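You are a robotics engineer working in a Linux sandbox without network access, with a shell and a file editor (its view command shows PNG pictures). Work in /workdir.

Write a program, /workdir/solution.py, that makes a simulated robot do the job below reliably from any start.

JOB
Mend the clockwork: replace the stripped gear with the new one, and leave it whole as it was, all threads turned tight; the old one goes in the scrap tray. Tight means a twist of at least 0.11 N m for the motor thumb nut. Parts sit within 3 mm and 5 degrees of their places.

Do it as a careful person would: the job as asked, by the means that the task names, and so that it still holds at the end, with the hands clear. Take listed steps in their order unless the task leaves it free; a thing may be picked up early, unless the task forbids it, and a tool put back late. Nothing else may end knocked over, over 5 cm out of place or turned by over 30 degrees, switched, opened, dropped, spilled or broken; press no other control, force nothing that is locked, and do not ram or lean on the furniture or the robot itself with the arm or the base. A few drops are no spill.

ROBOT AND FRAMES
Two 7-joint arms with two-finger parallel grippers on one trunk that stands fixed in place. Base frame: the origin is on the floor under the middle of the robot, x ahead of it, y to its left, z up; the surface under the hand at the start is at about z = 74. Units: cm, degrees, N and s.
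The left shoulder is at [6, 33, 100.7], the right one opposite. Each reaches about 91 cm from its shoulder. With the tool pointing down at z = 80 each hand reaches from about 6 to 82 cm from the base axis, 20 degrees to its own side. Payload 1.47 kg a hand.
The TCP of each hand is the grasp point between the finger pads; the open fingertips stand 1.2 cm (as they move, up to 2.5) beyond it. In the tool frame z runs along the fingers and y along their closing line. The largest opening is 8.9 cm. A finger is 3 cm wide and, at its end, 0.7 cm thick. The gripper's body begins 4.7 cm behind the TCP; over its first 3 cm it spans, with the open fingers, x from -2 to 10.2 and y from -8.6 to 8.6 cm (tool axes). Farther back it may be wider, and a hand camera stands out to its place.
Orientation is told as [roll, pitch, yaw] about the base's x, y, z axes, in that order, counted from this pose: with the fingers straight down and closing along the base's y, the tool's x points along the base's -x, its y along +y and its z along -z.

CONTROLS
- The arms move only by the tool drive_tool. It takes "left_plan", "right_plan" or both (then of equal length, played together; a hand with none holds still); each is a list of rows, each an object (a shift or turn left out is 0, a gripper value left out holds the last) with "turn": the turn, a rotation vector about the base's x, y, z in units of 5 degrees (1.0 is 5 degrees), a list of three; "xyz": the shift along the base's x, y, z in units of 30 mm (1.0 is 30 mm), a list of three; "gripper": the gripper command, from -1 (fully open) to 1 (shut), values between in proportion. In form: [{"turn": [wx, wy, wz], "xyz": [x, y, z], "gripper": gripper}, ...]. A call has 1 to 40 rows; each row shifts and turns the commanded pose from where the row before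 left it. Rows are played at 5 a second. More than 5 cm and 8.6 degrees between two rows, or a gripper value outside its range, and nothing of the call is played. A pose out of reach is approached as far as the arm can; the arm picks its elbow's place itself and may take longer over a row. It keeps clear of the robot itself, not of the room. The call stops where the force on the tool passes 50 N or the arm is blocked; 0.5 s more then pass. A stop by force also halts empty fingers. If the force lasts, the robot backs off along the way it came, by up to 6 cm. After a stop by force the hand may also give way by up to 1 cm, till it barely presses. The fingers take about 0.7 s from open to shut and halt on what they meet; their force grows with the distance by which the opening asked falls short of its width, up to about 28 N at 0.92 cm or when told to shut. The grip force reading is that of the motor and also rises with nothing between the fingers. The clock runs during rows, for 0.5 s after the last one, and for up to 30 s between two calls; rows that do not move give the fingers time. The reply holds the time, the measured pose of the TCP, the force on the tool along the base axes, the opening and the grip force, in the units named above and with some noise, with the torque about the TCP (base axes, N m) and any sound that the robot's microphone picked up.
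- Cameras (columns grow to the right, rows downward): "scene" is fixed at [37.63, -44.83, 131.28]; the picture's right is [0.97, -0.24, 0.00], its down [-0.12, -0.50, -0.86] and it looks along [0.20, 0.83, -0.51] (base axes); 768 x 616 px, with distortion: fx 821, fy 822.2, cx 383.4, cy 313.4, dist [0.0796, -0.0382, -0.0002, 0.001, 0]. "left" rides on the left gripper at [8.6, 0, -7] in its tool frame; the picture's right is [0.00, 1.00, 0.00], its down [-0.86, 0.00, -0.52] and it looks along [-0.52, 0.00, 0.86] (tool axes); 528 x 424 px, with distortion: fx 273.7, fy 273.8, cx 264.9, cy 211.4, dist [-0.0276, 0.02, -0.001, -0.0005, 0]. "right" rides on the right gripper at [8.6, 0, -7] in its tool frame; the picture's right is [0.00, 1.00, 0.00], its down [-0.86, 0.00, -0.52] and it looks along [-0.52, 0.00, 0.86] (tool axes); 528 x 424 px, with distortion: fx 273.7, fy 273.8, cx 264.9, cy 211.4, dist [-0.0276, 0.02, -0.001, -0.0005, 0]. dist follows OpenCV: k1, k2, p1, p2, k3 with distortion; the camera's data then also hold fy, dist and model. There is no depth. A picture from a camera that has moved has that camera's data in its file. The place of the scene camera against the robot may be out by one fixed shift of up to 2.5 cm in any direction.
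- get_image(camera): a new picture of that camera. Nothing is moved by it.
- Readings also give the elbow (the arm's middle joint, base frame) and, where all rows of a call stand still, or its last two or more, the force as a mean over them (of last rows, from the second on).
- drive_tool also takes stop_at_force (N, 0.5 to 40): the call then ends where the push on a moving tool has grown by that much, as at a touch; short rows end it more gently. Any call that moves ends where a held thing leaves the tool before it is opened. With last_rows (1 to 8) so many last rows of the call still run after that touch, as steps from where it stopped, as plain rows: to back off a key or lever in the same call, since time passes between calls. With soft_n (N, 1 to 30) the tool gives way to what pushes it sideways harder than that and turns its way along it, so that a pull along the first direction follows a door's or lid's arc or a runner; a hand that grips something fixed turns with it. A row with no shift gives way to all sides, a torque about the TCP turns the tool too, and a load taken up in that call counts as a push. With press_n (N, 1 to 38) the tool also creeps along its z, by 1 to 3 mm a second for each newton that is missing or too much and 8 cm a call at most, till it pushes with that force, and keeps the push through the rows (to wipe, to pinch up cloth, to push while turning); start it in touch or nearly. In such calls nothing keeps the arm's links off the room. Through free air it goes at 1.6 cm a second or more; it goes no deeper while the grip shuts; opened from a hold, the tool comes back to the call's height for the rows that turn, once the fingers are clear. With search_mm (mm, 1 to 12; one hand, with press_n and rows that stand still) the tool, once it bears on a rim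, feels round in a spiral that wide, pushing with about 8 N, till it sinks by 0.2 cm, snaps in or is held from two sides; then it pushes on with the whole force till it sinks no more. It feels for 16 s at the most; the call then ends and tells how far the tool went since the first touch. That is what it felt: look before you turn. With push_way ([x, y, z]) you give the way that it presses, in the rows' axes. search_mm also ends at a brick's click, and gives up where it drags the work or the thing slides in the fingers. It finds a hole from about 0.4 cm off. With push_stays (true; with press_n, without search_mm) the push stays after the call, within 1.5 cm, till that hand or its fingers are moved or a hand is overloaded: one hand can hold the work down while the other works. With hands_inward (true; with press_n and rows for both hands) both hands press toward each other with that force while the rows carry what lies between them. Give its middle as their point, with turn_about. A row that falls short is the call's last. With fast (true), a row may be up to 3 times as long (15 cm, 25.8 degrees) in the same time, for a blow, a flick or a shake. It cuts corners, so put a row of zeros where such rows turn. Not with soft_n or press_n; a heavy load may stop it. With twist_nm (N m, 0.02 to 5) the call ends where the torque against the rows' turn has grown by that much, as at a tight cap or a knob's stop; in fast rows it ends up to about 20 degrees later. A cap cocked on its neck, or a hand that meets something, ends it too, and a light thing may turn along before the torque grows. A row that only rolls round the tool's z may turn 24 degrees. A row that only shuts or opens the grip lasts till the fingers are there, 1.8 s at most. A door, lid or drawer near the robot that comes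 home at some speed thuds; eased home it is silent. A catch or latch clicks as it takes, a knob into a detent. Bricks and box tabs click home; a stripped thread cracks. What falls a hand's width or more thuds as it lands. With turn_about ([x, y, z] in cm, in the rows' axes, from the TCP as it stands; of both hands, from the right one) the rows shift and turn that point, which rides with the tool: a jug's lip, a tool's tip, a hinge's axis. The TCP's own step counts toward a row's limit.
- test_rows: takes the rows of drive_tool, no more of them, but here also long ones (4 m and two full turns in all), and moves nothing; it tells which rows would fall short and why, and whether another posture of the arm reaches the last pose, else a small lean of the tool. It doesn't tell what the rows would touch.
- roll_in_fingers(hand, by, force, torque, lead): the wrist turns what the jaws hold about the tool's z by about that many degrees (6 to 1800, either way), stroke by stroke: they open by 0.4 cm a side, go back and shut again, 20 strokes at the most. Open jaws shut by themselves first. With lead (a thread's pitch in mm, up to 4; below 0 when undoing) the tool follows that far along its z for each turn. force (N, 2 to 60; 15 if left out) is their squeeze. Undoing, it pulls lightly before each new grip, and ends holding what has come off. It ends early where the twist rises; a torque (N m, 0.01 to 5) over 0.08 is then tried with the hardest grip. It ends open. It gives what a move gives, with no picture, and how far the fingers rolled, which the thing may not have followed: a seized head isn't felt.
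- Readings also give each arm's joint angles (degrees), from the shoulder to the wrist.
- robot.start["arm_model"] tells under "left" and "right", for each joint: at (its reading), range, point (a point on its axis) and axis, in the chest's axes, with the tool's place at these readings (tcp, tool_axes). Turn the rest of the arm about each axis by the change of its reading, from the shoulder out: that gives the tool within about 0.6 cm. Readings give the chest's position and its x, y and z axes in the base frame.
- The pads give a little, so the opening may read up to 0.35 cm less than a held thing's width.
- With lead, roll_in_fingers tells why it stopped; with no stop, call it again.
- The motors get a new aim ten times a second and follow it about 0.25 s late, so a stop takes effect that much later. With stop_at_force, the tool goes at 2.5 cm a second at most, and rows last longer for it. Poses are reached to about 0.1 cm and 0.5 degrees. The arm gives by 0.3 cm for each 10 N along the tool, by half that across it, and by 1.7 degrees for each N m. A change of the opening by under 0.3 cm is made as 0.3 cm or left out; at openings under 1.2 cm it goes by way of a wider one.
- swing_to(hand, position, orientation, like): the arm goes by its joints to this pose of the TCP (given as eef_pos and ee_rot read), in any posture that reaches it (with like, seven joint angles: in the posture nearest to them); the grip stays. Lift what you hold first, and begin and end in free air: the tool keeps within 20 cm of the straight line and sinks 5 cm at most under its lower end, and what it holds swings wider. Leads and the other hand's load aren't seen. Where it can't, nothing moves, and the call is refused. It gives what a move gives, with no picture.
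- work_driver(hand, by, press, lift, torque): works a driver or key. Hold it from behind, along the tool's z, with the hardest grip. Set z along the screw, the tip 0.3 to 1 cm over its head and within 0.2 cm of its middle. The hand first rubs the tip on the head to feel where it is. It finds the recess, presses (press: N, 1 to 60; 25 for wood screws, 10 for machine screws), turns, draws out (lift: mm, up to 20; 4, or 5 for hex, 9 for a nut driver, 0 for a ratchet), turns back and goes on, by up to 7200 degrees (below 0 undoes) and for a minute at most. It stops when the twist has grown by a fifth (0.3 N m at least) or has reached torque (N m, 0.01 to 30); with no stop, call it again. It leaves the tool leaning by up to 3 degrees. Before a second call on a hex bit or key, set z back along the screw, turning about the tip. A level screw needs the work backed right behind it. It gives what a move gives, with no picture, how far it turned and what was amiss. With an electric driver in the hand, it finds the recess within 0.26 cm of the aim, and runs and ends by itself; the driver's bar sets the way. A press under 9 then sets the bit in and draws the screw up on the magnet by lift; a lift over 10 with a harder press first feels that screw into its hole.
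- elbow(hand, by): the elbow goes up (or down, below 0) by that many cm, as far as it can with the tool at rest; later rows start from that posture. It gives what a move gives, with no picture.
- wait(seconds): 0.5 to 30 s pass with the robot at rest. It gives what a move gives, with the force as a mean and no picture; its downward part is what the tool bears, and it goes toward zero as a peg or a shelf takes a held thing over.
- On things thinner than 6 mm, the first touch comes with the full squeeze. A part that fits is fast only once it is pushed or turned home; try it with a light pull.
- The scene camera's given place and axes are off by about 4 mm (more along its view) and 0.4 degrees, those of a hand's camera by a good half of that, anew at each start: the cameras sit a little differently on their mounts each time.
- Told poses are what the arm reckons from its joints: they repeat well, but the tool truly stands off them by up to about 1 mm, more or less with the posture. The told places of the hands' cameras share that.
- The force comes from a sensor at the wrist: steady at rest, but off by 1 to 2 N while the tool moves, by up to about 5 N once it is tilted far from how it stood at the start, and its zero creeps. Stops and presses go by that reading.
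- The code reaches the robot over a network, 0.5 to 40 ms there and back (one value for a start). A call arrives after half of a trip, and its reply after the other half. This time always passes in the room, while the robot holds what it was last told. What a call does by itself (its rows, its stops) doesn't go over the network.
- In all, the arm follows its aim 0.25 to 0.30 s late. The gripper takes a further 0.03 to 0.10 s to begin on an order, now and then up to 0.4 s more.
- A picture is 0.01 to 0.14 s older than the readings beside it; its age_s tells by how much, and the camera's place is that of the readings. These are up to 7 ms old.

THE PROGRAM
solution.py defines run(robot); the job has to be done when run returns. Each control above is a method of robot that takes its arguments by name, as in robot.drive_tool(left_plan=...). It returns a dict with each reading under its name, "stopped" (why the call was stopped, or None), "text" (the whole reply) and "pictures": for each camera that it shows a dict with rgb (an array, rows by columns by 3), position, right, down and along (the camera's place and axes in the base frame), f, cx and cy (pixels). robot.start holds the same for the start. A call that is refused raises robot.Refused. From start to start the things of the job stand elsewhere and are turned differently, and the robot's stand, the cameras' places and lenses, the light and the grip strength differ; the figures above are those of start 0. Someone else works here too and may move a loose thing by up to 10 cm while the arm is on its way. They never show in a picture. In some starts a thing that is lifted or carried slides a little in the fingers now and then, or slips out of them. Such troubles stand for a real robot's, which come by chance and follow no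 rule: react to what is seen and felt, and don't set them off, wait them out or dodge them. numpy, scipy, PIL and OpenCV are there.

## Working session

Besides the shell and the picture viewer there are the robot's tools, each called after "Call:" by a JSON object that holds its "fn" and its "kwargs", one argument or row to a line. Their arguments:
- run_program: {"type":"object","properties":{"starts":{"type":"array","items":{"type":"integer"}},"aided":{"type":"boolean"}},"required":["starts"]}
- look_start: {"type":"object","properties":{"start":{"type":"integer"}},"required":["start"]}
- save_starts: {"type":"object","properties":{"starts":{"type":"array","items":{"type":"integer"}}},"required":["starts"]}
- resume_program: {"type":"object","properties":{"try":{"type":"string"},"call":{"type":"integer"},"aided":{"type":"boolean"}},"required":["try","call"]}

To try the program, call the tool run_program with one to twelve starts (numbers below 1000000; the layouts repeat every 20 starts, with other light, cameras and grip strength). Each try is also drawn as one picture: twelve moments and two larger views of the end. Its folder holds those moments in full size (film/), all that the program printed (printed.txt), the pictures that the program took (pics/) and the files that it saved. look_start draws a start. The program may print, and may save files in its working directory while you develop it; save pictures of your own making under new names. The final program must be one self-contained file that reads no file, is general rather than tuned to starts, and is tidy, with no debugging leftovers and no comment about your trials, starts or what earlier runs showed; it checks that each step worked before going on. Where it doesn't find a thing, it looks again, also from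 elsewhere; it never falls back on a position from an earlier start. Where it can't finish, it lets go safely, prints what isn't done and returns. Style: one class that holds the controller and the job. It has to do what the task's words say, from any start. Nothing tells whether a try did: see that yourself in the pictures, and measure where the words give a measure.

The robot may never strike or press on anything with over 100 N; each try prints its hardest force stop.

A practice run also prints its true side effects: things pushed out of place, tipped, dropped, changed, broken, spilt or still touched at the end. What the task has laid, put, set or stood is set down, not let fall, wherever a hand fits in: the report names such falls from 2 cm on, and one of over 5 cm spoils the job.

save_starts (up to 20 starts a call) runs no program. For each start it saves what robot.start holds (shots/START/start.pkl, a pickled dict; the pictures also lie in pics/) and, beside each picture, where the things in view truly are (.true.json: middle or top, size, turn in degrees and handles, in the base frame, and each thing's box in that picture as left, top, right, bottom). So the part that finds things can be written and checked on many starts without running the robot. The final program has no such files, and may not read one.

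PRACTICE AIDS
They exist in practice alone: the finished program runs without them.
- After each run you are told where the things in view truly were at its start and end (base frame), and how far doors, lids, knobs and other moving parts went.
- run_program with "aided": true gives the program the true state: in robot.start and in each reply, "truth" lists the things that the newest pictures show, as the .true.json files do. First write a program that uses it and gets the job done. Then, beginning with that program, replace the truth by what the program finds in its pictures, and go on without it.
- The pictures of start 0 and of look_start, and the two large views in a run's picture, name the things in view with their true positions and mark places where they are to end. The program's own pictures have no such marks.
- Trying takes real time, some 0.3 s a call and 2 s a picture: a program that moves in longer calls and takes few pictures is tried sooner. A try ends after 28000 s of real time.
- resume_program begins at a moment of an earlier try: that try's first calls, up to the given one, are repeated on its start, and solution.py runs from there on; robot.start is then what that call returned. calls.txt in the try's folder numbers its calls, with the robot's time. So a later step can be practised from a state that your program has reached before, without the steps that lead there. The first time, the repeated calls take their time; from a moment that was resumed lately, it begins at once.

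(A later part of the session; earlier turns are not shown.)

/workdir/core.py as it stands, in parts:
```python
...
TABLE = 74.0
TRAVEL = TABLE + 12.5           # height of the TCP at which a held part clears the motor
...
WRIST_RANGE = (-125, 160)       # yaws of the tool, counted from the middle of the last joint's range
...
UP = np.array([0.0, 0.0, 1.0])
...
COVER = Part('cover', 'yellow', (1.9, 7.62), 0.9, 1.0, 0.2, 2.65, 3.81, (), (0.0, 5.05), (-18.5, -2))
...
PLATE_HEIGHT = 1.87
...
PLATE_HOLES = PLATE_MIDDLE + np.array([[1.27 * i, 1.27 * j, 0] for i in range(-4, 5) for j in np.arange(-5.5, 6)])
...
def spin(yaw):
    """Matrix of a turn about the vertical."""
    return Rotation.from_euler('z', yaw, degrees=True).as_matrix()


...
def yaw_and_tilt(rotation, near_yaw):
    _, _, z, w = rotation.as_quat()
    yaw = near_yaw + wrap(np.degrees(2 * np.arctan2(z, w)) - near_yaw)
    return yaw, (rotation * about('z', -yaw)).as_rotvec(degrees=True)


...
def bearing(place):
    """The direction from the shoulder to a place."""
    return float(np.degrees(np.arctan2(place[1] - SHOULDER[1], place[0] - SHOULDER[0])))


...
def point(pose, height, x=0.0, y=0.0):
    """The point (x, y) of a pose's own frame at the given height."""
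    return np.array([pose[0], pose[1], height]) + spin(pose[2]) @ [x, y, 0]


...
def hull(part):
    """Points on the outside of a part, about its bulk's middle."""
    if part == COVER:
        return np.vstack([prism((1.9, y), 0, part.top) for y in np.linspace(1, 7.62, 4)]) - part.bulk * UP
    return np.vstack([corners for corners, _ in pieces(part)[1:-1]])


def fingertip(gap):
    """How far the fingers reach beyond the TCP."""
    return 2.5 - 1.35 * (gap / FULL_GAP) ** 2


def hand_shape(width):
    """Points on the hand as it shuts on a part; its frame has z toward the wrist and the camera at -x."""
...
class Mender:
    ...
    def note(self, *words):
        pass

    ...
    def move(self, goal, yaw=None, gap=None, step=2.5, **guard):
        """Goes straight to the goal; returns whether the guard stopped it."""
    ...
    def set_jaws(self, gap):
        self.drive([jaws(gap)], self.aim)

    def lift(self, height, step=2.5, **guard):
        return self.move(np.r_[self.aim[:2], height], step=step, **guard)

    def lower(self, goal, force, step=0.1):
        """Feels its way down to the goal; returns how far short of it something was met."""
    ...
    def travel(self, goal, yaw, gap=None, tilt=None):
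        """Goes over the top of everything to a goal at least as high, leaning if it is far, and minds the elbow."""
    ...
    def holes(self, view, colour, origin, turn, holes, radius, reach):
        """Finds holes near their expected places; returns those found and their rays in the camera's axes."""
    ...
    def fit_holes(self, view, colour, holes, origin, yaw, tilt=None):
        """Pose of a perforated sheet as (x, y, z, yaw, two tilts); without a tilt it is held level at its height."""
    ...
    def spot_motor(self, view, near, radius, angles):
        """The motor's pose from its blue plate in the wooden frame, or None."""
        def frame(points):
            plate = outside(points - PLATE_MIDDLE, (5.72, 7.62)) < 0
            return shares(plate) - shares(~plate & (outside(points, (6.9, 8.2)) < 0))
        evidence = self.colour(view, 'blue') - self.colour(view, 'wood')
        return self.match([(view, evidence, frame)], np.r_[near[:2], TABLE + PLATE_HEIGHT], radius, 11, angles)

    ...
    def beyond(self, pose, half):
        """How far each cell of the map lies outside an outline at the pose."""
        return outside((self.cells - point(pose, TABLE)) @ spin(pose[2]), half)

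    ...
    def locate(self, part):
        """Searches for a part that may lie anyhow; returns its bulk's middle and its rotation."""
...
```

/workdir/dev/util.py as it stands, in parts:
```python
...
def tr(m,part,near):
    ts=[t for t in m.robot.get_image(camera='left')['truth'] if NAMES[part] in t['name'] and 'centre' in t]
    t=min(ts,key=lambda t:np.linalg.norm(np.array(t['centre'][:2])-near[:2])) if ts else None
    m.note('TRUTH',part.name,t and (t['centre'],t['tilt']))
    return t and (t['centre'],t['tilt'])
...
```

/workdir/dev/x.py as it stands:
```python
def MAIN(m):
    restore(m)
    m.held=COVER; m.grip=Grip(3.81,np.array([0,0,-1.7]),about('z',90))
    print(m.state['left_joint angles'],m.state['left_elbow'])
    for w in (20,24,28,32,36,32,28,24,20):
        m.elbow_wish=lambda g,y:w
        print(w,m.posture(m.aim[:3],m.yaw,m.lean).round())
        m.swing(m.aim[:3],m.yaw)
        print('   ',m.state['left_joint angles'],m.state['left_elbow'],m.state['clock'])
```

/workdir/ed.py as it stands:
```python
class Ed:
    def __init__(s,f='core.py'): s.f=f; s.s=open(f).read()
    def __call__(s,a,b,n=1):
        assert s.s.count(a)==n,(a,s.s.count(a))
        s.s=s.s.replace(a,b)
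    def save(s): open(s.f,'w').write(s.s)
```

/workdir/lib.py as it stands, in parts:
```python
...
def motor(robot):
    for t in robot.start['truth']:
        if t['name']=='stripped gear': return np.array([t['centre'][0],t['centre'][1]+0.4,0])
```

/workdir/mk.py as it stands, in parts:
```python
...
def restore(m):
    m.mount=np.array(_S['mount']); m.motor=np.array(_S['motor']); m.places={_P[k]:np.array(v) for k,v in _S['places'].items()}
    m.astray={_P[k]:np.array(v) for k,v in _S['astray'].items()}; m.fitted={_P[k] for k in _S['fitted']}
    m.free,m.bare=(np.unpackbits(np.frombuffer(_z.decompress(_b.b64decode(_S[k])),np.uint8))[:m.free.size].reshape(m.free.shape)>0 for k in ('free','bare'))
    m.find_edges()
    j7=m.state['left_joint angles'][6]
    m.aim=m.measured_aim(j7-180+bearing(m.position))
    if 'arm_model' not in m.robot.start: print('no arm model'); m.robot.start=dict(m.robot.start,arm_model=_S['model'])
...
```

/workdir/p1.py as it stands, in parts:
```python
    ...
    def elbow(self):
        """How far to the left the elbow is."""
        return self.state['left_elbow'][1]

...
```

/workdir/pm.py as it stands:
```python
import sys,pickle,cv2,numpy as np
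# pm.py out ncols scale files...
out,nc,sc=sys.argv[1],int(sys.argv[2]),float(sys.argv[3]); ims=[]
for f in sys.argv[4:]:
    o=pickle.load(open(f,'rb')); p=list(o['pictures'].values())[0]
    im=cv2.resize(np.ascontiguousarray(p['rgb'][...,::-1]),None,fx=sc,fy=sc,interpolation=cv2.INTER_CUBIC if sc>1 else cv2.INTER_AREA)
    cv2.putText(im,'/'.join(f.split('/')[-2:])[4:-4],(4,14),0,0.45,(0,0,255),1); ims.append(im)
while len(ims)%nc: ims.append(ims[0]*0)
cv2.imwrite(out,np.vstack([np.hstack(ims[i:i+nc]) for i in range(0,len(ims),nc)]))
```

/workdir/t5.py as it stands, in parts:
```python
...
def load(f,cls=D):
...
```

```bash
cd /workdir && d=runs/026_start8; grep -n "SETBACK\|calibration" $d/log.txt; n=$(grep -n "could not be measured" $d/log.txt | head -1 | cut -d: -f1); sed -n "$((n-25)),$((n+12))p" $d/log.txt | sed -e 's/F \[[^]]*\] T [-0-9.]* //' | cut -c1-150
```

```text
25:   > calibration [-0.074 -0.065  0.158  0.124  0.076 -0.179 65.336 11.629 -0.043] 0.019
179:   > SETBACK the governor slipped out of the fingers
247:   > SETBACK the new gear slipped out of the fingers
337:   > SETBACK the motor could not be measured
355:   > SETBACK the motor could not be measured
373:   > SETBACK the motor could not be measured
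391:   > SETBACK the motor could not be measured
409:   > SETBACK the motor could not be measured
427:   > SETBACK the motor could not be measured
445:   > SETBACK the motor could not be measured
477:   > SETBACK the first thumb nut slipped out of the fingers
#269 PIC 33 find/pick_up/fit
   > spot cover 0.92 [47.08  9.71  0.  ]
#270 drive_tool/move/cross 430.4 [46.89, 8.51, 86.49] [0.1, 0.0, -90.2] g 4.99 0.1 el 22 j7 106  
#271 drive_tool/move/grasp 431.9 [46.88, 8.57, 78.72] [0.1, 0.0, -90.2] g 4.99 0.1 el 17 j7 97  
#272 drive_tool/move/lower 434.4 [46.98, 8.51, 76.58] [0.1, 0.0, -90.2] g 4.99 0.0 el 16 j7 95  
#273 drive_tool/set_jaws/close_on 435.4 [46.98, 8.5, 76.59] [0.1, 0.0, -90.2] g 3.8 27.9 el 16 j7 95  
#274 drive_tool/move/lift 436.7 [46.89, 8.49, 78.13] [0.1, 0.0, -90.2] g 3.8 28.9 el 17 j7 96  
#275 drive_tool/move/lift 438.2 [46.92, 8.55, 86.44] [0.1, 0.0, -90.2] g 3.8 27.7 el 22 j7 105  
#276 drive_tool/move/cross 440.0 [57.57, 9.63, 86.42] [0.1, 0.0, -90.2] g 3.8 28.2 el 17 j7 94  
#277 drive_tool/move/cross 441.5 [65.41, 10.43, 86.44] [0.1, 0.0, -90.2] g 3.8 28.2 el 17 j7 92  
#278 PIC 34 approach/offer/fit
#279 drive_tool/move/cross 443.9 [61.41, 11.65, 102.1] [0.1, 0.0, -89.8] g 3.8 28.2 el 20 j7 97  
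#280 PIC 35 approach/offer/fit
#281 drive_tool/move/cross 446.3 [65.46, 10.47, 86.46] [0.1, 0.0, -89.7] g 3.8 28.1 el 17 j7 93  
#282 PIC 36 approach/offer/fit
#283 drive_tool/move/cross 448.6 [61.45, 11.67, 102.05] [0.0, 0.0, -89.7] g 3.8 27.9 el 20 j7 97  
#284 PIC 37 approach/offer/fit
#285 drive_tool/move/cross 451.0 [65.43, 10.46, 86.46] [0.1, 0.0, -89.7] g 3.8 28.1 el 17 j7 93  
#286 PIC 38 approach/offer/fit
#287 drive_tool/move/cross 453.3 [61.4, 11.66, 102.09] [0.0, 0.0, -89.7] g 3.8 27.9 el 20 j7 96  
#288 PIC 39 approach/offer/fit
#289 drive_tool/move/cross 455.8 [65.41, 10.41, 86.5] [0.1, 0.0, -89.7] g 3.8 28.0 el 16 j7 92  
#290 PIC 40 approach/offer/fit
#291 drive_tool/move/cross 458.1 [61.41, 11.67, 102.03] [0.1, 0.0, -89.7] g 3.8 27.4 el 20 j7 96  
#292 PIC 41 approach/offer/fit
   > SETBACK the motor could not be measured
#293 drive_tool/move/lift 459.3 [61.39, 11.67, 101.98] [0.0, 0.0, -89.7] g 3.8 28.0 el 20 j7 96  
#294 drive_tool/move/cross 461.4 [65.4, 10.47, 86.49] [0.1, 0.0, -89.7] g 3.8 27.5 el 17 j7 93  
#295 PIC 42 approach/offer/fit
#296 drive_tool/move/cross 463.8 [61.39, 11.65, 102.06] [0.0, 0.1, -89.7] g 3.8 28.0 el 20 j7 97  
#297 PIC 43 approach/offer/fit
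#298 drive_tool/move/cross 466.2 [65.42, 10.45, 86.39] [0.0, 0.0, -89.7] g 3.8 27.4 el 17 j7 93  
#299 PIC 44 approach/offer/fit
#300 drive_tool/move/cross 468.5 [61.42, 11.57, 102.02] [0.0, 0.0, -89.8] g 3.8 28.1 el 20 j7 97  
#301 PIC 45 approach/offer/fit
#302 drive_tool/move/cross 470.9 [65.41, 10.43, 86.47] [0.1, 0.0, -89.7] g 3.8 27.4 el 17 j7 93  
#303 PIC 46 approach/offer/fit
#304 drive_tool/move/cross 473.2 [61.4, 11.7, 102.02] [0.0, 0.0, -89.7] g 3.8 28.2 el 20 j7 96  
```

```bash
cd /workdir && python3 pm.py v/a.png 3 1 runs/026_start8/034_* runs/026_start8/035_* runs/026_start8/092_* runs/026_start18/040_* runs/026_start18/041_* runs/026_start18/042_*; d=runs/026_start18; sed -n '160,200p;340,376p' $d/log.txt | cut -c1-170
```

```text
#148 drive_tool/move/lower 251.9 [55.39, 10.44, 81.68] [-0.1, 0.1, -89.8] F [0.4, 0.1, 0.1] T 0.01 g 5.0 0.1 el 18 j7 96  
#149 drive_tool/set_jaws/close_on 252.8 [55.38, 10.43, 81.69] [-0.1, 0.1, -89.8] F [0.0, 0.0, 0.2] T 0.01 g 3.8 28.0 el 18 j7 96  
#150 drive_tool/move/lift 253.8 [55.37, 10.44, 82.0] [-0.1, 0.1, -89.8] F [0.1, 0.0, -0.8] T 0.0 g 3.8 27.9 el 18 j7 97  
#151 drive_tool/move/lift 254.9 [55.39, 10.46, 82.52] [-0.1, 0.1, -89.8] F [-0.3, 0.0, -0.7] T 0.01 g 3.8 27.4 el 18 j7 97  
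#152 drive_tool/move/lift 257.1 [55.43, 10.45, 84.49] [-0.1, 0.0, -89.8] F [0.3, 0.0, -1.0] T 0.0 g 3.8 28.3 el 19 j7 98  
#153 drive_tool/move/lift 258.3 [55.41, 10.46, 86.49] [-0.1, 0.1, -89.8] F [0.2, -0.3, -0.6] T 0.0 g 3.8 27.6 el 20 j7 99  
#154 drive_tool/move/cross 260.1 [43.71, 9.16, 86.52] [-0.1, 0.1, -89.8] F [0.4, -0.2, -0.8] T -0.01 g 3.8 27.8 el 27 j7 118  
#155 drive_tool/move/cross 261.4 [36.83, 8.39, 86.51] [-0.1, 0.1, -89.8] F [0.3, -0.4, -1.1] T 0.0 g 3.8 27.8 el 34 j7 135  
#156 drive_tool/move/lift 262.8 [36.82, 8.44, 92.55] [-0.1, 0.1, -89.8] F [0.0, -0.7, -0.9] T 0.0 g 3.8 28.0 el 38 j7 139  
#157 swing/tuck_elbow/travel 264.7 [36.15, 8.1, 100.21] [0.2, -0.5, -90.3] F [-0.6, -1.3, 0.5] T 0.0 g 2.6 0.0 el 36 j7 130 stopped (left hand): the held thing left the t
#158 drive_tool/move/tuck_elbow 266.6 [36.86, 8.57, 86.37] [-0.3, 0.5, -90.1] F [0.3, 0.0, -0.3] T 0.0 g 2.6 0.0 el 31 j7 129  
   > SETBACK the cover slipped out of the fingers
#159 drive_tool/set_jaws/back_off 267.8 [36.86, 8.57, 86.37] [-0.3, 0.5, -90.1] F [0.3, 0.1, -0.3] T 0.0 g 5.0 0.1 el 31 j7 129  
#160 drive_tool/move/lift 268.7 [36.86, 8.57, 86.37] [-0.3, 0.5, -90.1] F [0.3, 0.1, -0.5] T 0.0 g 5.0 0.1 el 31 j7 129  
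#161 drive_tool/move/cross 269.7 [36.65, 10.67, 86.39] [-0.3, 0.5, -83.0] F [0.4, -0.3, -0.3] T 0.0 g 8.88 0.1 el 32 j7 134  
#162 drive_tool/move/lift 271.0 [36.61, 10.66, 92.45] [-0.1, 0.4, -83.0] F [0.3, -0.3, -0.5] T 0.0 g 8.88 0.1 el 35 j7 134  
#163 swing/tuck_elbow/travel 273.3 [36.61, 10.6, 92.46] [0.0, 0.1, -83.5] F [0.0, -0.9, -0.7] T 0.0 g 8.88 0.1 el 21 j7 104  
#164 drive_tool/move/tuck_elbow 274.6 [36.68, 10.59, 86.49] [0.0, 0.1, -83.5] F [0.8, -0.6, -0.1] T 0.0 g 8.88 0.0 el 21 j7 105  
#165 PIC 16 circle/locate/recover
#166 drive_tool/move/cross 277.4 [38.79, 9.19, 86.47] [-0.2, 0.0, -163.4] F [-0.1, 0.1, -0.5] T 0.0 g 8.88 0.0 el 27 j7 42  
#167 drive_tool/move/lift 278.8 [38.76, 9.22, 92.52] [-0.1, 0.0, -163.3] F [0.3, -0.4, -0.4] T 0.0 g 8.88 0.1 el 25 j7 37  
#168 swing/tuck_elbow/travel 279.7 [38.76, 9.21, 92.49] [-0.1, 0.0, -163.3] F [0.3, -0.5, -0.4] T 0.0 g 8.88 0.0 el 24 j7 33  
#169 drive_tool/move/tuck_elbow 281.0 [38.82, 9.09, 86.54] [-0.2, 0.0, -163.3] F [0.6, -0.2, -0.2] T 0.0 g 8.88 0.1 el 25 j7 38  
#170 PIC 17 circle/locate/recover
#171 drive_tool/move/cross 284.0 [37.8, 6.8, 86.53] [-0.1, 0.0, 116.7] F [0.3, -0.1, -0.5] T -0.01 g 8.88 0.1 el 28 j7 -29  
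#172 PIC 18 circle/locate/recover
#173 drive_tool/move/cross 287.1 [35.3, 7.34, 86.46] [0.0, 0.1, 36.4] F [0.6, -0.4, -0.3] T 0.0 g 8.88 0.0 el 28 j7 -112  
#174 PIC 19 circle/locate/recover
   > scan 0.64 [36.66  3.57 74.7 ]
   > fits [(3220, 4), (3180, 4), (3171, 6), (2912, 13), (-792, 41), (-878, 23), (-888, 23), (-965, 41), (-992, 36)]
   > outline 0.79 [37.902  9.042 74.315] [-0.07   0.026  0.997]
   > cover fits [[ 37.812   9.092  74.118 166.728   0.323  -0.054]
 [ 37.821   9.09   74.045 166.753  -0.023   0.145]
 [ 37.843   9.095  74.066 166.737   0.096   0.382]
 [ 37.884   9.073  73.991 166.817   0.309   0.306]]
#175 drive_tool/move/cross 291.3 [40.78, 7.6, 86.49] [0.3, 0.0, 100.5] F [0.3, -0.2, -0.1] T 0.0 g 3.76 0.1 el 30 j7 -42  
#176 drive_tool/move/cross 293.6 [45.56, 7.91, 86.51] [0.2, -0.1, 156.7] F [0.2, -0.5, 0.0] T 0.0 g 3.76 0.1 el 32 j7 17  
#177 drive_tool/move/cross 295.8 [49.87, 8.02, 86.54] [0.2, 0.1, -153.5] F [-0.1, -0.3, -0.6] T -0.01 g 3.76 0.1 el 31 j7 66  
#178 drive_tool/move/cross 297.9 [54.32, 8.26, 86.51] [0.0, 0.0, -101.0] F [0.0, -0.2, -0.3] T 0.01 g 3.76 0.0 el 30 j7 115  
#179 drive_tool/move/cross 299.1 [55.28, 8.26, 86.49] [-0.1, 0.0, -90.2] F [0.0, -0.2, -0.2] T 0.0 g 3.76 0.1 el 30 j7 125  
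#180 drive_tool/move/lift 300.4 [55.26, 8.21, 92.55] [0.0, 0.0, -90.2] F [0.0, -0.4, -0.3] T 0.0 g 3.76 0.1 el 30 j7 123  
#298 drive_tool/move/cross 481.7 [55.21, 8.23, 86.5] [-0.1, 0.3, -90.0] F [-0.1, -0.9, 0.4] T 0.0 g 3.8 0.0 el 12 j7 88  
#299 PIC 39 approach/check_seat/fit
   > spot governor 0.94 [55.22  8.04  0.  ]
#300 drive_tool/move/cross 484.0 [39.89, 10.04, 86.48] [-0.2, 0.1, -101.9] F [0.4, -0.8, 0.4] T 0.0 g 5.0 0.0 el 18 j7 82  
#301 drive_tool/move/cross 484.9 [38.07, 10.23, 86.48] [-0.2, 0.0, -103.1] F [0.3, -0.7, 0.0] T 0.01 g 5.0 0.0 el 18 j7 81  
#302 PIC 40 find/pick_up/fit
   > spot cover 0.69 [ 38.23   9.69 168.  ]
#303 drive_tool/move/cross 486.2 [38.18, 10.64, 86.48] [-0.3, 0.0, -103.1] F [0.5, -0.7, 0.4] T 0.0 g 5.0 0.0 el 18 j7 81  
#304 drive_tool/move/grasp 487.8 [38.21, 10.71, 78.79] [-0.3, 0.1, -103.1] F [0.3, -0.7, -0.2] T 0.0 g 5.0 0.1 el 16 j7 76  
#305 drive_tool/move/lower 490.3 [38.21, 10.66, 76.63] [-0.3, 0.1, -103.1] F [0.3, -0.8, -0.3] T 0.0 g 4.96 0.0 el 15 j7 74  
#306 drive_tool/set_jaws/close_on 491.3 [38.21, 10.66, 76.63] [-0.2, 0.0, -103.1] F [0.3, -0.8, -0.4] T 0.01 g 3.8 27.5 el 15 j7 74  
#307 drive_tool/move/lift 492.6 [38.24, 10.64, 78.14] [-0.3, 0.1, -103.1] F [0.5, -0.7, -0.5] T 0.0 g 3.8 28.4 el 16 j7 76  
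#308 drive_tool/move/lift 494.2 [38.19, 10.66, 86.59] [-0.3, 0.1, -103.1] F [0.4, -0.7, -0.3] T -0.01 g 3.8 28.4 el 19 j7 81  
#309 drive_tool/move/cross 497.6 [48.12, 10.49, 86.48] [-0.1, 0.2, 160.2] F [0.0, -0.9, 0.0] T -0.01 g 3.8 27.7 el 22 j7 -7  
#310 drive_tool/move/cross 500.1 [55.25, 10.38, 86.5] [-0.2, 0.1, 90.0] F [0.3, -0.8, -0.6] T 0.01 g 3.8 28.1 el 20 j7 -80  
#311 PIC 41 approach/offer/fit
#312 drive_tool/move/offer 501.2 [55.27, 10.37, 85.02] [-0.2, 0.0, 90.1] F [0.5, -0.7, -0.5] T 0.0 g 3.8 28.0 el 20 j7 -80  
#313 PIC 42 offer/fit/MAIN
   > in hand [-0.    0.55 -0.75  0.28  4.74  0.19]
#314 drive_tool/move/lift 502.4 [55.34, 10.37, 86.48] [-0.2, 0.1, 90.0] F [0.2, -1.0, -0.2] T 0.0 g 3.8 27.9 el 20 j7 -80  
#315 drive_tool/move/cross 505.6 [46.01, 10.6, 86.5] [-0.1, 0.3, -179.9] F [0.5, -0.8, -0.4] T 0.0 g 3.8 27.5 el 23 j7 15  
#316 drive_tool/move/cross 508.4 [37.9, 10.77, 86.53] [-0.1, 0.1, -100.8] F [0.6, -0.6, -1.0] T -0.01 g 3.8 27.3 el 19 j7 84  
#317 drive_tool/move/cross 509.5 [36.69, 10.74, 86.51] [0.0, 0.2, -90.2] F [0.4, -0.8, -0.5] T 0.0 g 3.8 27.8 el 19 j7 94  
#318 drive_tool/move/set_down 510.4 [36.7, 10.73, 86.51] [0.0, 0.2, -90.2] F [0.5, -0.8, -0.5] T 0.0 g 3.8 28.0 el 18 j7 94  
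#319 drive_tool/move/set_down 511.8 [36.71, 10.78, 79.21] [0.0, 0.2, -90.2] F [0.4, -0.7, -0.5] T 0.0 g 3.8 27.3 el 17 j7 90  
#320 drive_tool/move/lower 515.4 [36.75, 10.8, 76.66] [0.0, 0.1, -90.2] F [0.1, -0.4, 0.1] T -0.01 g 3.8 27.4 el 16 j7 88 stopped in row 15 (left hand): the force on the 
#321 drive_tool/move/lower 516.5 [36.78, 10.79, 76.65] [0.0, 0.1, -90.2] F [0.0, -0.5, 1.0] T -0.01 g 3.8 28.0 el 16 j7 88 stopped in row 3 (left hand): the force on the 
   > set down 0.02
#322 drive_tool/set_jaws/let_go 517.4 [36.78, 10.79, 76.65] [0.0, 0.1, -90.2] F [0.0, -0.5, 0.7] T 0.0 g 5.0 0.0 el 16 j7 88  
#323 drive_tool/move/lift 518.5 [36.66, 10.79, 78.61] [0.0, 0.1, -90.2] F [0.7, -0.8, 0.1] T -0.01 g 5.0 0.1 el 17 j7 90  
#324 drive_tool/move/lift 520.1 [36.68, 10.76, 86.55] [0.0, 0.1, -90.2] F [0.1, -0.8, 0.3] T 0.0 g 5.0 0.1 el 19 j7 94  
   > SETBACK the cover has shifted in the fingers
#325 drive_tool/move/lift 521.0 [36.7, 10.77, 86.56] [0.0, 0.1, -90.2] F [0.2, -0.7, 0.3] T 0.01 g 5.0 0.0 el 19 j7 94  
#326 drive_tool/move/cross 522.0 [36.81, 10.72, 86.56] [0.0, 0.1, -90.2] F [0.0, -0.8, 0.1] T 0.0 g 5.0 0.0 el 19 j7 94  
#327 PIC 43 find/pick_up/fit
   > spot cover 0.66 [  36.98    9.6  -180.  ]
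#328 drive_tool/move/cross 523.3 [36.7, 10.77, 86.44] [0.0, 0.1, -90.2] F [0.1, -1.1, 0.3] T 0.0 g 5.0 0.2 el 19 j7 94  
```

View /workdir/v/a.png

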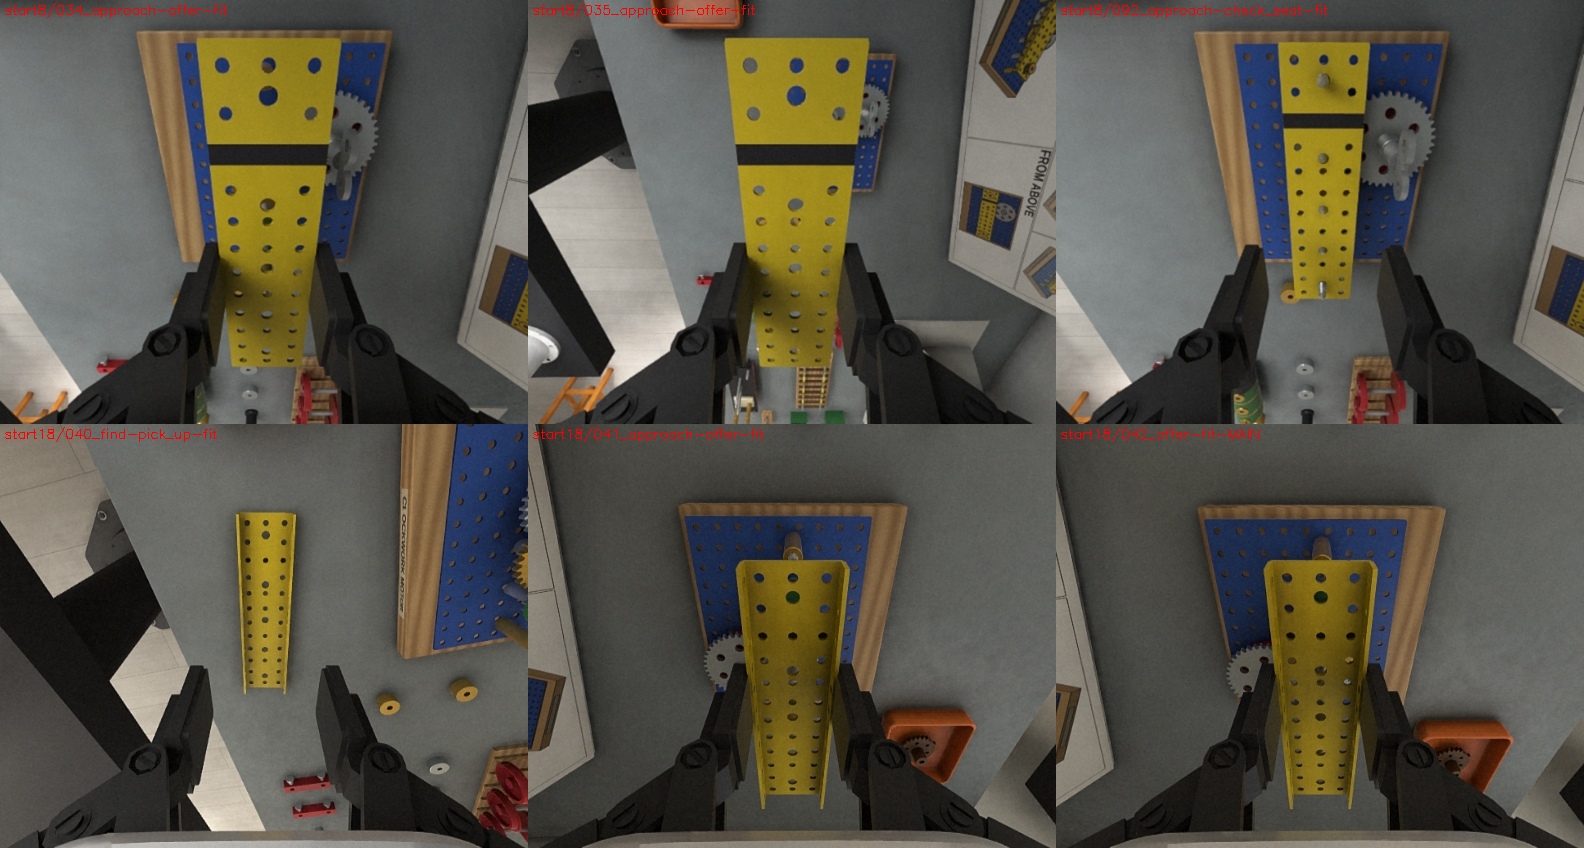

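```bash
cd /workdir && for s in 5 11 12; do ls runs/026_start$s/*circle* | tail -4; done > v/l.txt; python3 pm.py v/a.png 4 0.75 $(cat v/l.txt); for s in 5 11 12; do grep "> outline\|> plan" runs/026_start$s/log.txt | tail -8 | cut -c1-160; echo; done; python3 - <<'E'
from t5 import *
for n in (34,36,38,88,90):
    f=glob.glob('runs/026_start8/%03d_*'%n)[0]
    o,m,v=load(f)
    sc,pose=m.spot_motor(v,m.motor,1,m.motor[2]+np.arange(-6,7,3))
    fd,_=m.holes(v,'blue',point(m.motor,TABLE+PLATE_HEIGHT),spin(m.motor[2]),PLATE_HOLES,0.2,0.48)
    print(f[-30:],round(sc,2),pose-m.motor,len(fd),m.fit_holes(v,'blue',PLATE_HOLES,point(m.motor,TABLE+PLATE_HEIGHT),m.motor[2]))
E
```

```text
   > outline 0.88 [51.682  1.522 74.874] [ 0.996 -0.089 -0.02 ]
   > plan 5.64 (np.float64(-185.89189148410355), array([14.547, -5.233,  0.   ])) [1.1  0.   0.35] 70 [-0.423  0.     0.906]
   > outline 0.87 [51.708  1.526 74.956] [ 0.994 -0.103 -0.024]
   > plan 5.54 (np.float64(-186.78170654626547), array([14.489, -5.229,  0.   ])) [1.1  0.   0.35] 70 [-0.423  0.     0.906]
   > outline 0.87 [51.698  1.524 74.887] [ 0.989 -0.149  0.01 ]
   > plan 5.79 (np.float64(-189.8430273087024), array([ 13.095, -12.758,  -0.   ])) [1.1  0.   0.35] 70 [-0.5   -0.     0.866]
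   > outline 0.86 [51.69   1.524 74.936] [ 0.984 -0.177 -0.019]
   > plan 5.62 (np.float64(-190.34084076697718), array([14.952, -1.612, -0.   ])) [1.1  0.   0.35] 70 [-0.342 -0.     0.94 ]

   > outline 0.97 [46.109 15.684 74.65 ] [-0.046 -0.062  0.997]
   > plan 12.03 (np.float64(-88.90945047316575), array([34.965,  0.925, -0.   ])) [1.1  0.   0.45] 35 [ 0. -0.  1.]
   > outline 0.97 [46.158 15.655 74.606] [ 0.061 -0.051  0.997]
   > plan 12.33 (np.float64(-88.89480901354273), array([29.948,  0.853,  0.   ])) [1.1  0.   0.35] 30 [-0. -0.  1.]
   > outline 0.98 [46.149 15.665 74.594] [-0.039 -0.067  0.997]
   > plan 12.68 (np.float64(-88.7624562376214), array([-29.891,  -0.443,   0.   ])) [-1.1   0.    0.35] -25 [0.087 0.    0.996]
   > outline 0.95 [46.1   15.602 74.733] [-0.124 -0.049  0.991]
   > plan 12.21 (np.float64(-268.88141850003024), array([29.94 ,  0.791, -0.   ])) [-1.1   0.    0.35] -25 [0.087 0.    0.996]

   > outline 0.97 [40.916 11.133 76.655] [ 0.014 -0.016  1.   ]
   > plan 8.27 (np.float64(-88.80140075684517), array([15.129, -2.08 , -0.   ])) [0.1  0.   0.35] 15 [0. 0. 1.]
   > outline 0.97 [40.827 11.129 76.649] [-0.023 -0.039  0.999]
   > plan 7.91 (np.float64(-269.1448175168971), array([ 0.077, -2.397,  0.   ])) [0.1  0.   0.35] 0 [ 0. -0.  1.]
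   > outline 0.98 [40.865 11.171 76.679] [ 0.009 -0.021  1.   ]
   > plan 8.07 (np.float64(-89.1325387111342), array([ 0.152, -2.383, -0.   ])) [-0.1   0.    0.35] 0 [-0.  0.  1.]
   > outline 0.98 [40.872 11.146 76.692] [-0.015 -0.011  1.   ]
   > plan 8.23 (np.float64(-268.9983906375726), array([ 5.149, -2.263, -0.   ])) [0.1  0.   0.35] -5 [ 0. -0.  1.]

rt8/034_approach-offer-fit.pkl 0.97 [0. 0. 0.] 6 None
rt8/036_approach-offer-fit.pkl 0.94 [0. 0. 0.] 5 None
rt8/038_approach-offer-fit.pkl 0.94 [0. 0. 0.] 7 None
rt8/088_approach-offer-fit.pkl 0.96 [0. 0. 0.] 7 None
rt8/090_approach-offer-fit.pkl 0.96 [0. 0. 0.] 8 [65.35 11.65 75.87  0.06  0.    0.  ]
```

View /workdir/v/a.png

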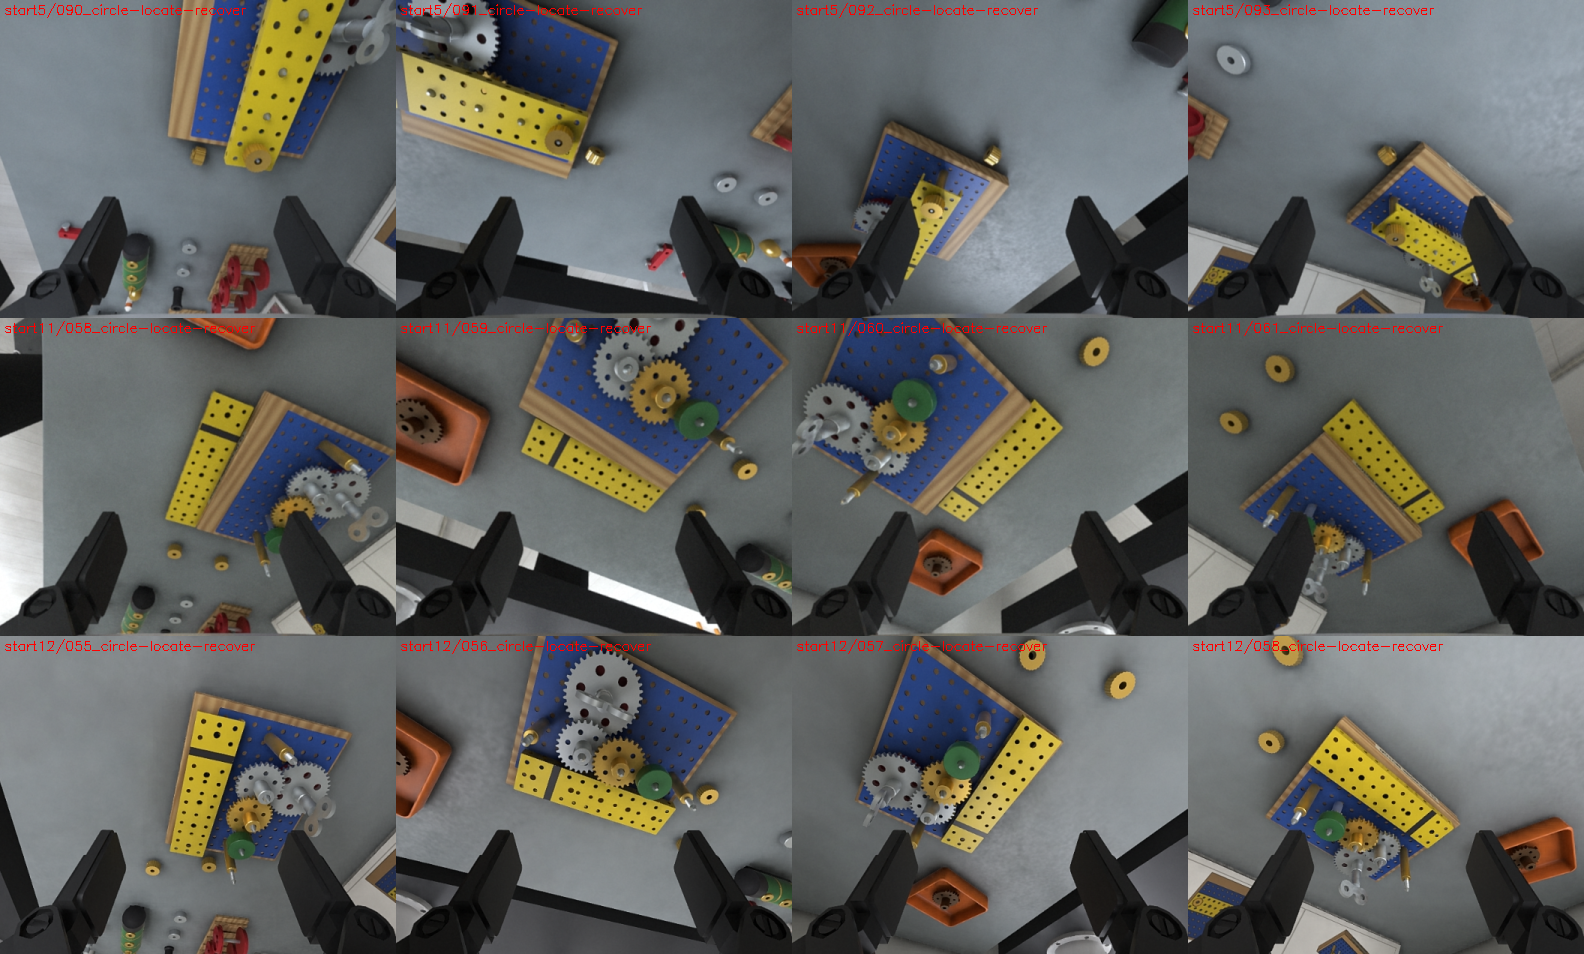

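```bash
cd /workdir && for s in 5 11 12; do grep "PIC" runs/026_start$s/log.txt | grep circle | sed -n '$p' ; grep -n "SETBACK" runs/026_start$s/log.txt | sed -n '1,20p' | tail -8 | head -2; done; for s in 5 11 12; do python3 - $s <<'E'
import sys
L=open('runs/026_start%s/log.txt'%sys.argv[1]).read().split('\n')
i=[k for k,l in enumerate(L) if 'fingers met' in l][0]
print(sys.argv[1],[l for l in L[:i] if 'PIC' in l][-1])
E
done
python3 - <<'E'
from t5 import *
import re
for d in sorted(glob.glob('runs/02[36]_*')):
    out=[]
    for f in sorted(glob.glob(d+'/*offer*.pkl')):
        o=L(f)
        if o['held']!='cover': continue
        o,m,v=load(f)
        if o['state']['left_eef_pos'][2]>95: continue
        fd,_=m.holes(v,'blue',point(m.motor,TABLE+PLATE_HEIGHT),spin(m.motor[2]),PLATE_HOLES,0.2,0.2)
        out.append(len(fd))
    print(d,out[:8])
E
```

```text
#610 PIC 93 circle/locate/recover
599:   > SETBACK the second thumb nut slipped out of the fingers
619:   > SETBACK the fingers met something on their way to the second thumb nut
#416 PIC 61 circle/locate/recover
338:   > SETBACK the cover slipped out of the fingers
368:   > SETBACK the fingers met something on their way to the cover
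#430 PIC 58 circle/locate/recover
327:   > SETBACK the cover slipped out of the fingers
357:   > SETBACK the fingers met something on their way to the cover
5 #525 PIC 69 circle/locate/recover
11 #313 PIC 37 circle/locate/recover
12 #305 PIC 34 circle/locate/recover
runs/023_start0 [11, 18]
runs/023_start1 [11, 21]
runs/023_start16 [11, 19]
runs/023_start2 [10, 18]
runs/023_start25 [10, 10]
runs/023_start26 [11, 11]
runs/023_start27 [11, 12]
runs/023_start29 [12, 10]
runs/023_start3 [11, 18]
runs/023_start4 [10, 19]
runs/023_start56 [10, 10]
runs/023_start9 [7, 10, 19]
runs/026_start10 [6, 10, 20]
runs/026_start11 []
runs/026_start12 []
runs/026_start13 [11, 20]
runs/026_start18 [24, 26, 23, 25, 24, 25, 24, 26]
runs/026_start29 [12, 11]
runs/026_start5 [11, 20]
runs/026_start56 [10, 11]
runs/026_start6 [7, 12, 21, 10, 17]
runs/026_start7 [11, 16]
runs/026_start8 [6, 5, 7, 6, 7, 7, 7, 7]
runs/026_start9 [10, 19]
```

```bash
cd /workdir && python3 - <<'E'
from ed import Ed
rep=Ed()
rep('''    def plan_grip(self, part, middle, turn):
        """A way to take a lying part that lets the hand turn it farthest toward upright as it sets it down.

        Returns the hand's rotation at the part, the grip, and the hand's pitch for setting it down.
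        """''','''    def drag(self, part, middle, turn):
        """Presses the shut fingers on a part that they cannot get round, and draws it toward the open."""
        body = middle + turn.apply(hull(part))
        paths = np.array([np.linspace(0, DRAG, 9)[:, None, None] * spin(angle)[:, 0] for angle in range(0, 360, 15)])
        blocked, near = (self.crowding(body + 0.3 * UP + paths, part, margin) for margin in (0, 3))
        path = paths[np.argmin(3 * blocked.sum(1) + near.sum(1))]
        top = body[body[:, 2] > body[:, 2].max() - 0.4].mean(0) + fingertip(0) * UP
        yaws = bearing(top) - 180 + np.arange(*WRIST_RANGE, 15)
        crowding = self.crowding(np.array([top + path + hand_shape(0) @ spin(yaw).T for yaw in yaws]), part, 0.5)
        aslant = np.array([abs(path[-1, 0] @ spin(yaw)[:, 1]) for yaw in yaws])
        yaw = yaws[np.argmin(crowding.max(1) + 0.03 * aslant + 0.001 * np.abs(yaws - self.yaw))]
        self.note('drag', path[-1, 0], top, yaw, crowding.max(1).min())
        self.travel(np.r_[top[:2], TRAVEL], yaw, 0)
        self.lower(top - 1.2 * UP, 3, step=0.25)
        self.move(self.aim[:3] - 0.15 * UP)
        self.move(self.aim[:3] + path[-1, 0], step=0.4, stop_at_force=10)
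        self.astray[part] = middle[:2] + path[-1, 0, :2]

    def plan_grip(self, part, middle, turn):
        """A way to take a lying part that lets the hand turn it farthest toward upright as it sets it down.

        Returns the hand's rotation at the part, the grip, and the hand's pitch for setting it down.
        """''')
rep("ATTEMPTS = 8 ","DRAG = 4.0                      # how far a part is drawn out of a tight spot\nATTEMPTS = 8 ")
rep.save()
E
cat > dev/e30.py <<'E'
def MAIN(m):
    restore(m); part=list(m.astray)[0]
    for k in range(2):
        middle,turn=m.locate(part); a=tr(m,part,middle)
        yaw,_=yaw_and_tilt(turn,0)
        m.free |= m.on_table & (m.beyond(np.r_[middle[:2],yaw*(part==COVER)], part.half) < 2)
        m.drag(part,middle,turn); m.lift(TRAVEL); m.set_jaws(8.9)
        print(a,tr(m,part,middle))
    for by in (-2,-2,3,-1):
        e=m.state['left_elbow']; m.state=m.robot.elbow(hand='left',by=by); print(by,e,m.state['left_elbow'],m.state['left_joint angles'],m.state['text'][:100])
E
cat dev/util.py dev/e30.py > dev/x.py; python3 mk.py dev/x.py runs/026_start11/037_*.pkl
```

```text
(no output)
```

Call:
{"fn": "resume_program", "kwargs": {
  "try": "026_start11",
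  "call": 313,
  "aided": true
}}

```text
start 11: the program ran to its end; ended at 558 s after 45 calls; force stops 0; side effects: none; picture: runs/027_start11/film.png
truly, at the start (base frame, cm): red spring barrel middle [59.1, 19.2, 77.5], turned -90.0 degrees; steel double gear middle [55.3, 19.2, 78.5], turned -90.0 degrees; new gear middle [60.2, 34.5, 75.1], turned 115.0 degrees; green governor middle [55.3, 13.3, 79.0], turned -90.0 degrees; yellow motor cover middle [55.3, 16.6, 79.6], turned -90.0 degrees; motor winder middle [59.1, 19.2, 80.5], turned -90.0 degrees; motor thumb nut middle [55.3, 22.8, 80.8], turned -90.0 degrees; motor thumb nut middle [55.3, 10.4, 80.8], turned -90.0 degrees; stripped gear middle [55.3, 16.2, 78.8], turned -90.0 degrees; scrap tray top [41.8, 32.0, 74.4], turned -90.0 degrees; red wheelset middle [62.3, -10.9, 76.6], turned -90.0 degrees; boiler collar middle [53.3, -9.5, 74.4], turned -90.0 degrees; green boiler middle [45.8, -12.7, 76.3], turned -90.0 degrees; red wheelset middle [62.3, -16.5, 76.6], turned -90.0 degrees; motor base middle [55.3, 16.6, 77.7], turned -90.0 degrees; boiler collar middle [53.3, -15.7, 74.4], turned -90.0 degrees
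truly, at the end (base frame, cm): red spring barrel middle [59.0, 19.2, 77.5], turned -90.0 degrees; steel double gear middle [55.3, 19.2, 78.5], turned -90.0 degrees; new gear middle [55.2, 16.2, 78.8], turned 115.0 degrees; green governor middle [55.2, 13.3, 79.0], turned -91.0 degrees; yellow motor cover middle [38.9, 15.6, 74.5], turned -86.0 degrees; motor winder middle [59.0, 19.2, 80.5], turned -90.0 degrees; motor thumb nut middle [47.3, 2.5, 74.6], turned 109.0 degrees; motor thumb nut middle [54.3, 2.6, 74.6], turned 125.0 degrees; stripped gear middle [41.9, 32.3, 75.5], turned -90.0 degrees; scrap tray top [41.8, 32.0, 74.4], turned -90.0 degrees; motor base middle [55.2, 16.6, 77.7], turned -90.0 degrees; scrap tray middle [41.8, 32.0, 75.1], turned -90.0 degrees; red buffer beam middle [37.8, -9.0, 74.5], turned -90.0 degrees; green boiler middle [45.8, -12.7, 76.3], turned -90.0 degrees; boiler collar middle [53.3, -9.5, 74.4], turned -90.0 degrees; engine frame middle [40.3, -41.5, 78.5], turned -90.0 degrees
([46.1, 15.6, 74.5], 0) ([42.4, 15.7, 74.5], 0)
([42.4, 15.7, 74.5], 0) ([38.9, 15.6, 74.5], 0)
-2 [2.99, 27.5, 129.8] [0.7, 22.59, 128.1] [-38.4, -25.3, 66.2, 145.1, 30.9, 50.2, -146.2] clock: 554.7
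left_eef_pos: [38.3, 15.59, 86.5]
left_ee_rot: [0.0, 0.2, 29.3]
left_ft_force: [0.1, 0.
-2 [0.7, 22.59, 128.1] [-0.69, 19.29, 126.3] [-44.8, -32.6, 71.5, 144.2, 39.1, 54.4, -152.5] clock: 555.6
left_eef_pos: [38.31, 15.6, 86.5]
left_ee_rot: [0.0, 0.2, 29.3]
left_ft_force: [0.1, 0.
3 [-0.69, 19.29, 126.3] [1.4, 24.2, 128.79] [-34.2, -22.1, 62.2, 145.5, 26.6, 48.5, -143.0] clock: 556.6
left_eef_pos: [38.31, 15.66, 86.52]
left_ee_rot: [0.0, 0.2, 29.3]
left_ft_force: [0.1, 
-1 [1.4, 24.2, 128.79] [0.59, 22.49, 127.99] [-38.7, -25.6, 66.3, 145.0, 31.1, 50.4, -146.4] clock: 557.5
left_eef_pos: [38.32, 15.63, 86.53]
left_ee_rot: [0.0, 0.2, 29.3]
left_ft_force: [0.2,
```

```bash
cd /workdir && d=$(ls -d runs/* | tail -1); grep -A8 "> drag" $d/log.txt | cut -c1-190; python3 mk.py dev/x.py runs/026_start12/034_*.pkl
```

```text
   > drag [-4.  0.  0.] [46.081 15.645 77.491] -178.4122044900791 0.0
#10 move/cross/travel 497.8 [45.97, 15.58, 86.48] [-0.2, -0.2, -178.4] F [0.0, 0.7, -0.1] T -0.02 g 0.0 18.7 el 28 j7 19  
#11 move/lower/drag 506.0 [46.02, 15.56, 77.5] [-0.2, -0.1, -178.3] F [-0.1, 0.6, 0.8] T -0.01 g 0.0 22.0 el 20 j7 2 stopped in row 38 (left hand): the force on the tool changed by as much a
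#12 move/lower/drag 507.0 [46.02, 15.55, 77.5] [-0.2, -0.2, -178.3] F [0.1, 0.6, 0.7] T -0.01 g 0.0 21.7 el 20 j7 2 stopped in row 2 (left hand): the force on the tool changed by as much as 
#13 move/drag/MAIN 507.9 [46.03, 15.55, 77.5] [0.0, 0.3, -178.3] F [0.5, 0.9, 2.8] T -0.02 g 0.0 22.0 el 20 j7 2  
#14 move/drag/MAIN 510.6 [42.15, 15.56, 77.5] [0.1, 0.5, -178.3] F [1.8, 0.1, 4.5] T -0.02 g 0.0 21.6 el 22 j7 6  
#15 move/lift/MAIN 512.2 [42.05, 15.64, 86.47] [-0.1, 0.3, -178.3] F [0.2, 0.4, -0.2] T -0.01 g 0.0 18.9 el 37 j7 41  
#16 set_jaws/MAIN/_run_code 513.5 [42.06, 15.6, 86.49] [0.1, 0.3, -178.3] F [0.4, 0.3, 0.1] T -0.01 g 8.88 0.1 el 37 j7 41  
#17 PIC 6 tr/MAIN/_run_code
--
   > drag [-4.  0.  0.] [42.374 15.684 77.478] -330.45689031258564 0.0
#34 move/cross/travel 537.9 [42.28, 15.63, 86.52] [0.0, 0.2, 29.3] F [0.1, 0.5, 0.1] T -0.01 g 0.0 22.8 el 29 j7 -130  
#35 move/lower/drag 546.1 [42.33, 15.64, 77.47] [0.1, 0.2, 29.3] F [0.0, 0.7, 0.5] T -0.01 g 0.0 22.3 el 34 j7 -111 stopped in row 38 (left hand): the force on the tool changed by as much as
#36 move/lower/drag 547.0 [42.36, 15.63, 77.47] [0.1, 0.1, 29.3] F [-0.3, 0.7, 1.2] T 0.0 g 0.0 22.0 el 34 j7 -111 stopped in row 2 (left hand): the force on the tool changed by as much as w
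#37 move/drag/MAIN 548.0 [42.36, 15.63, 77.47] [0.1, 0.1, 29.3] F [-0.9, 1.2, 3.2] T 0.0 g 0.0 21.7 el 34 j7 -111  
#38 move/drag/MAIN 550.7 [38.55, 15.55, 77.48] [-0.2, 0.0, 29.3] F [1.5, 0.2, 4.5] T -0.02 g 0.0 22.4 el 32 j7 -114  
#39 move/lift/MAIN 552.2 [38.3, 15.62, 86.49] [0.0, 0.2, 29.3] F [0.0, 0.8, -0.1] T 0.0 g 0.0 23.1 el 28 j7 -136  
#40 set_jaws/MAIN/_run_code 553.6 [38.3, 15.6, 86.49] [0.0, 0.2, 29.3] F [0.1, 0.7, -0.1] T -0.01 g 8.88 0.1 el 28 j7 -136  
#41 PIC 12 tr/MAIN/_run_code
```

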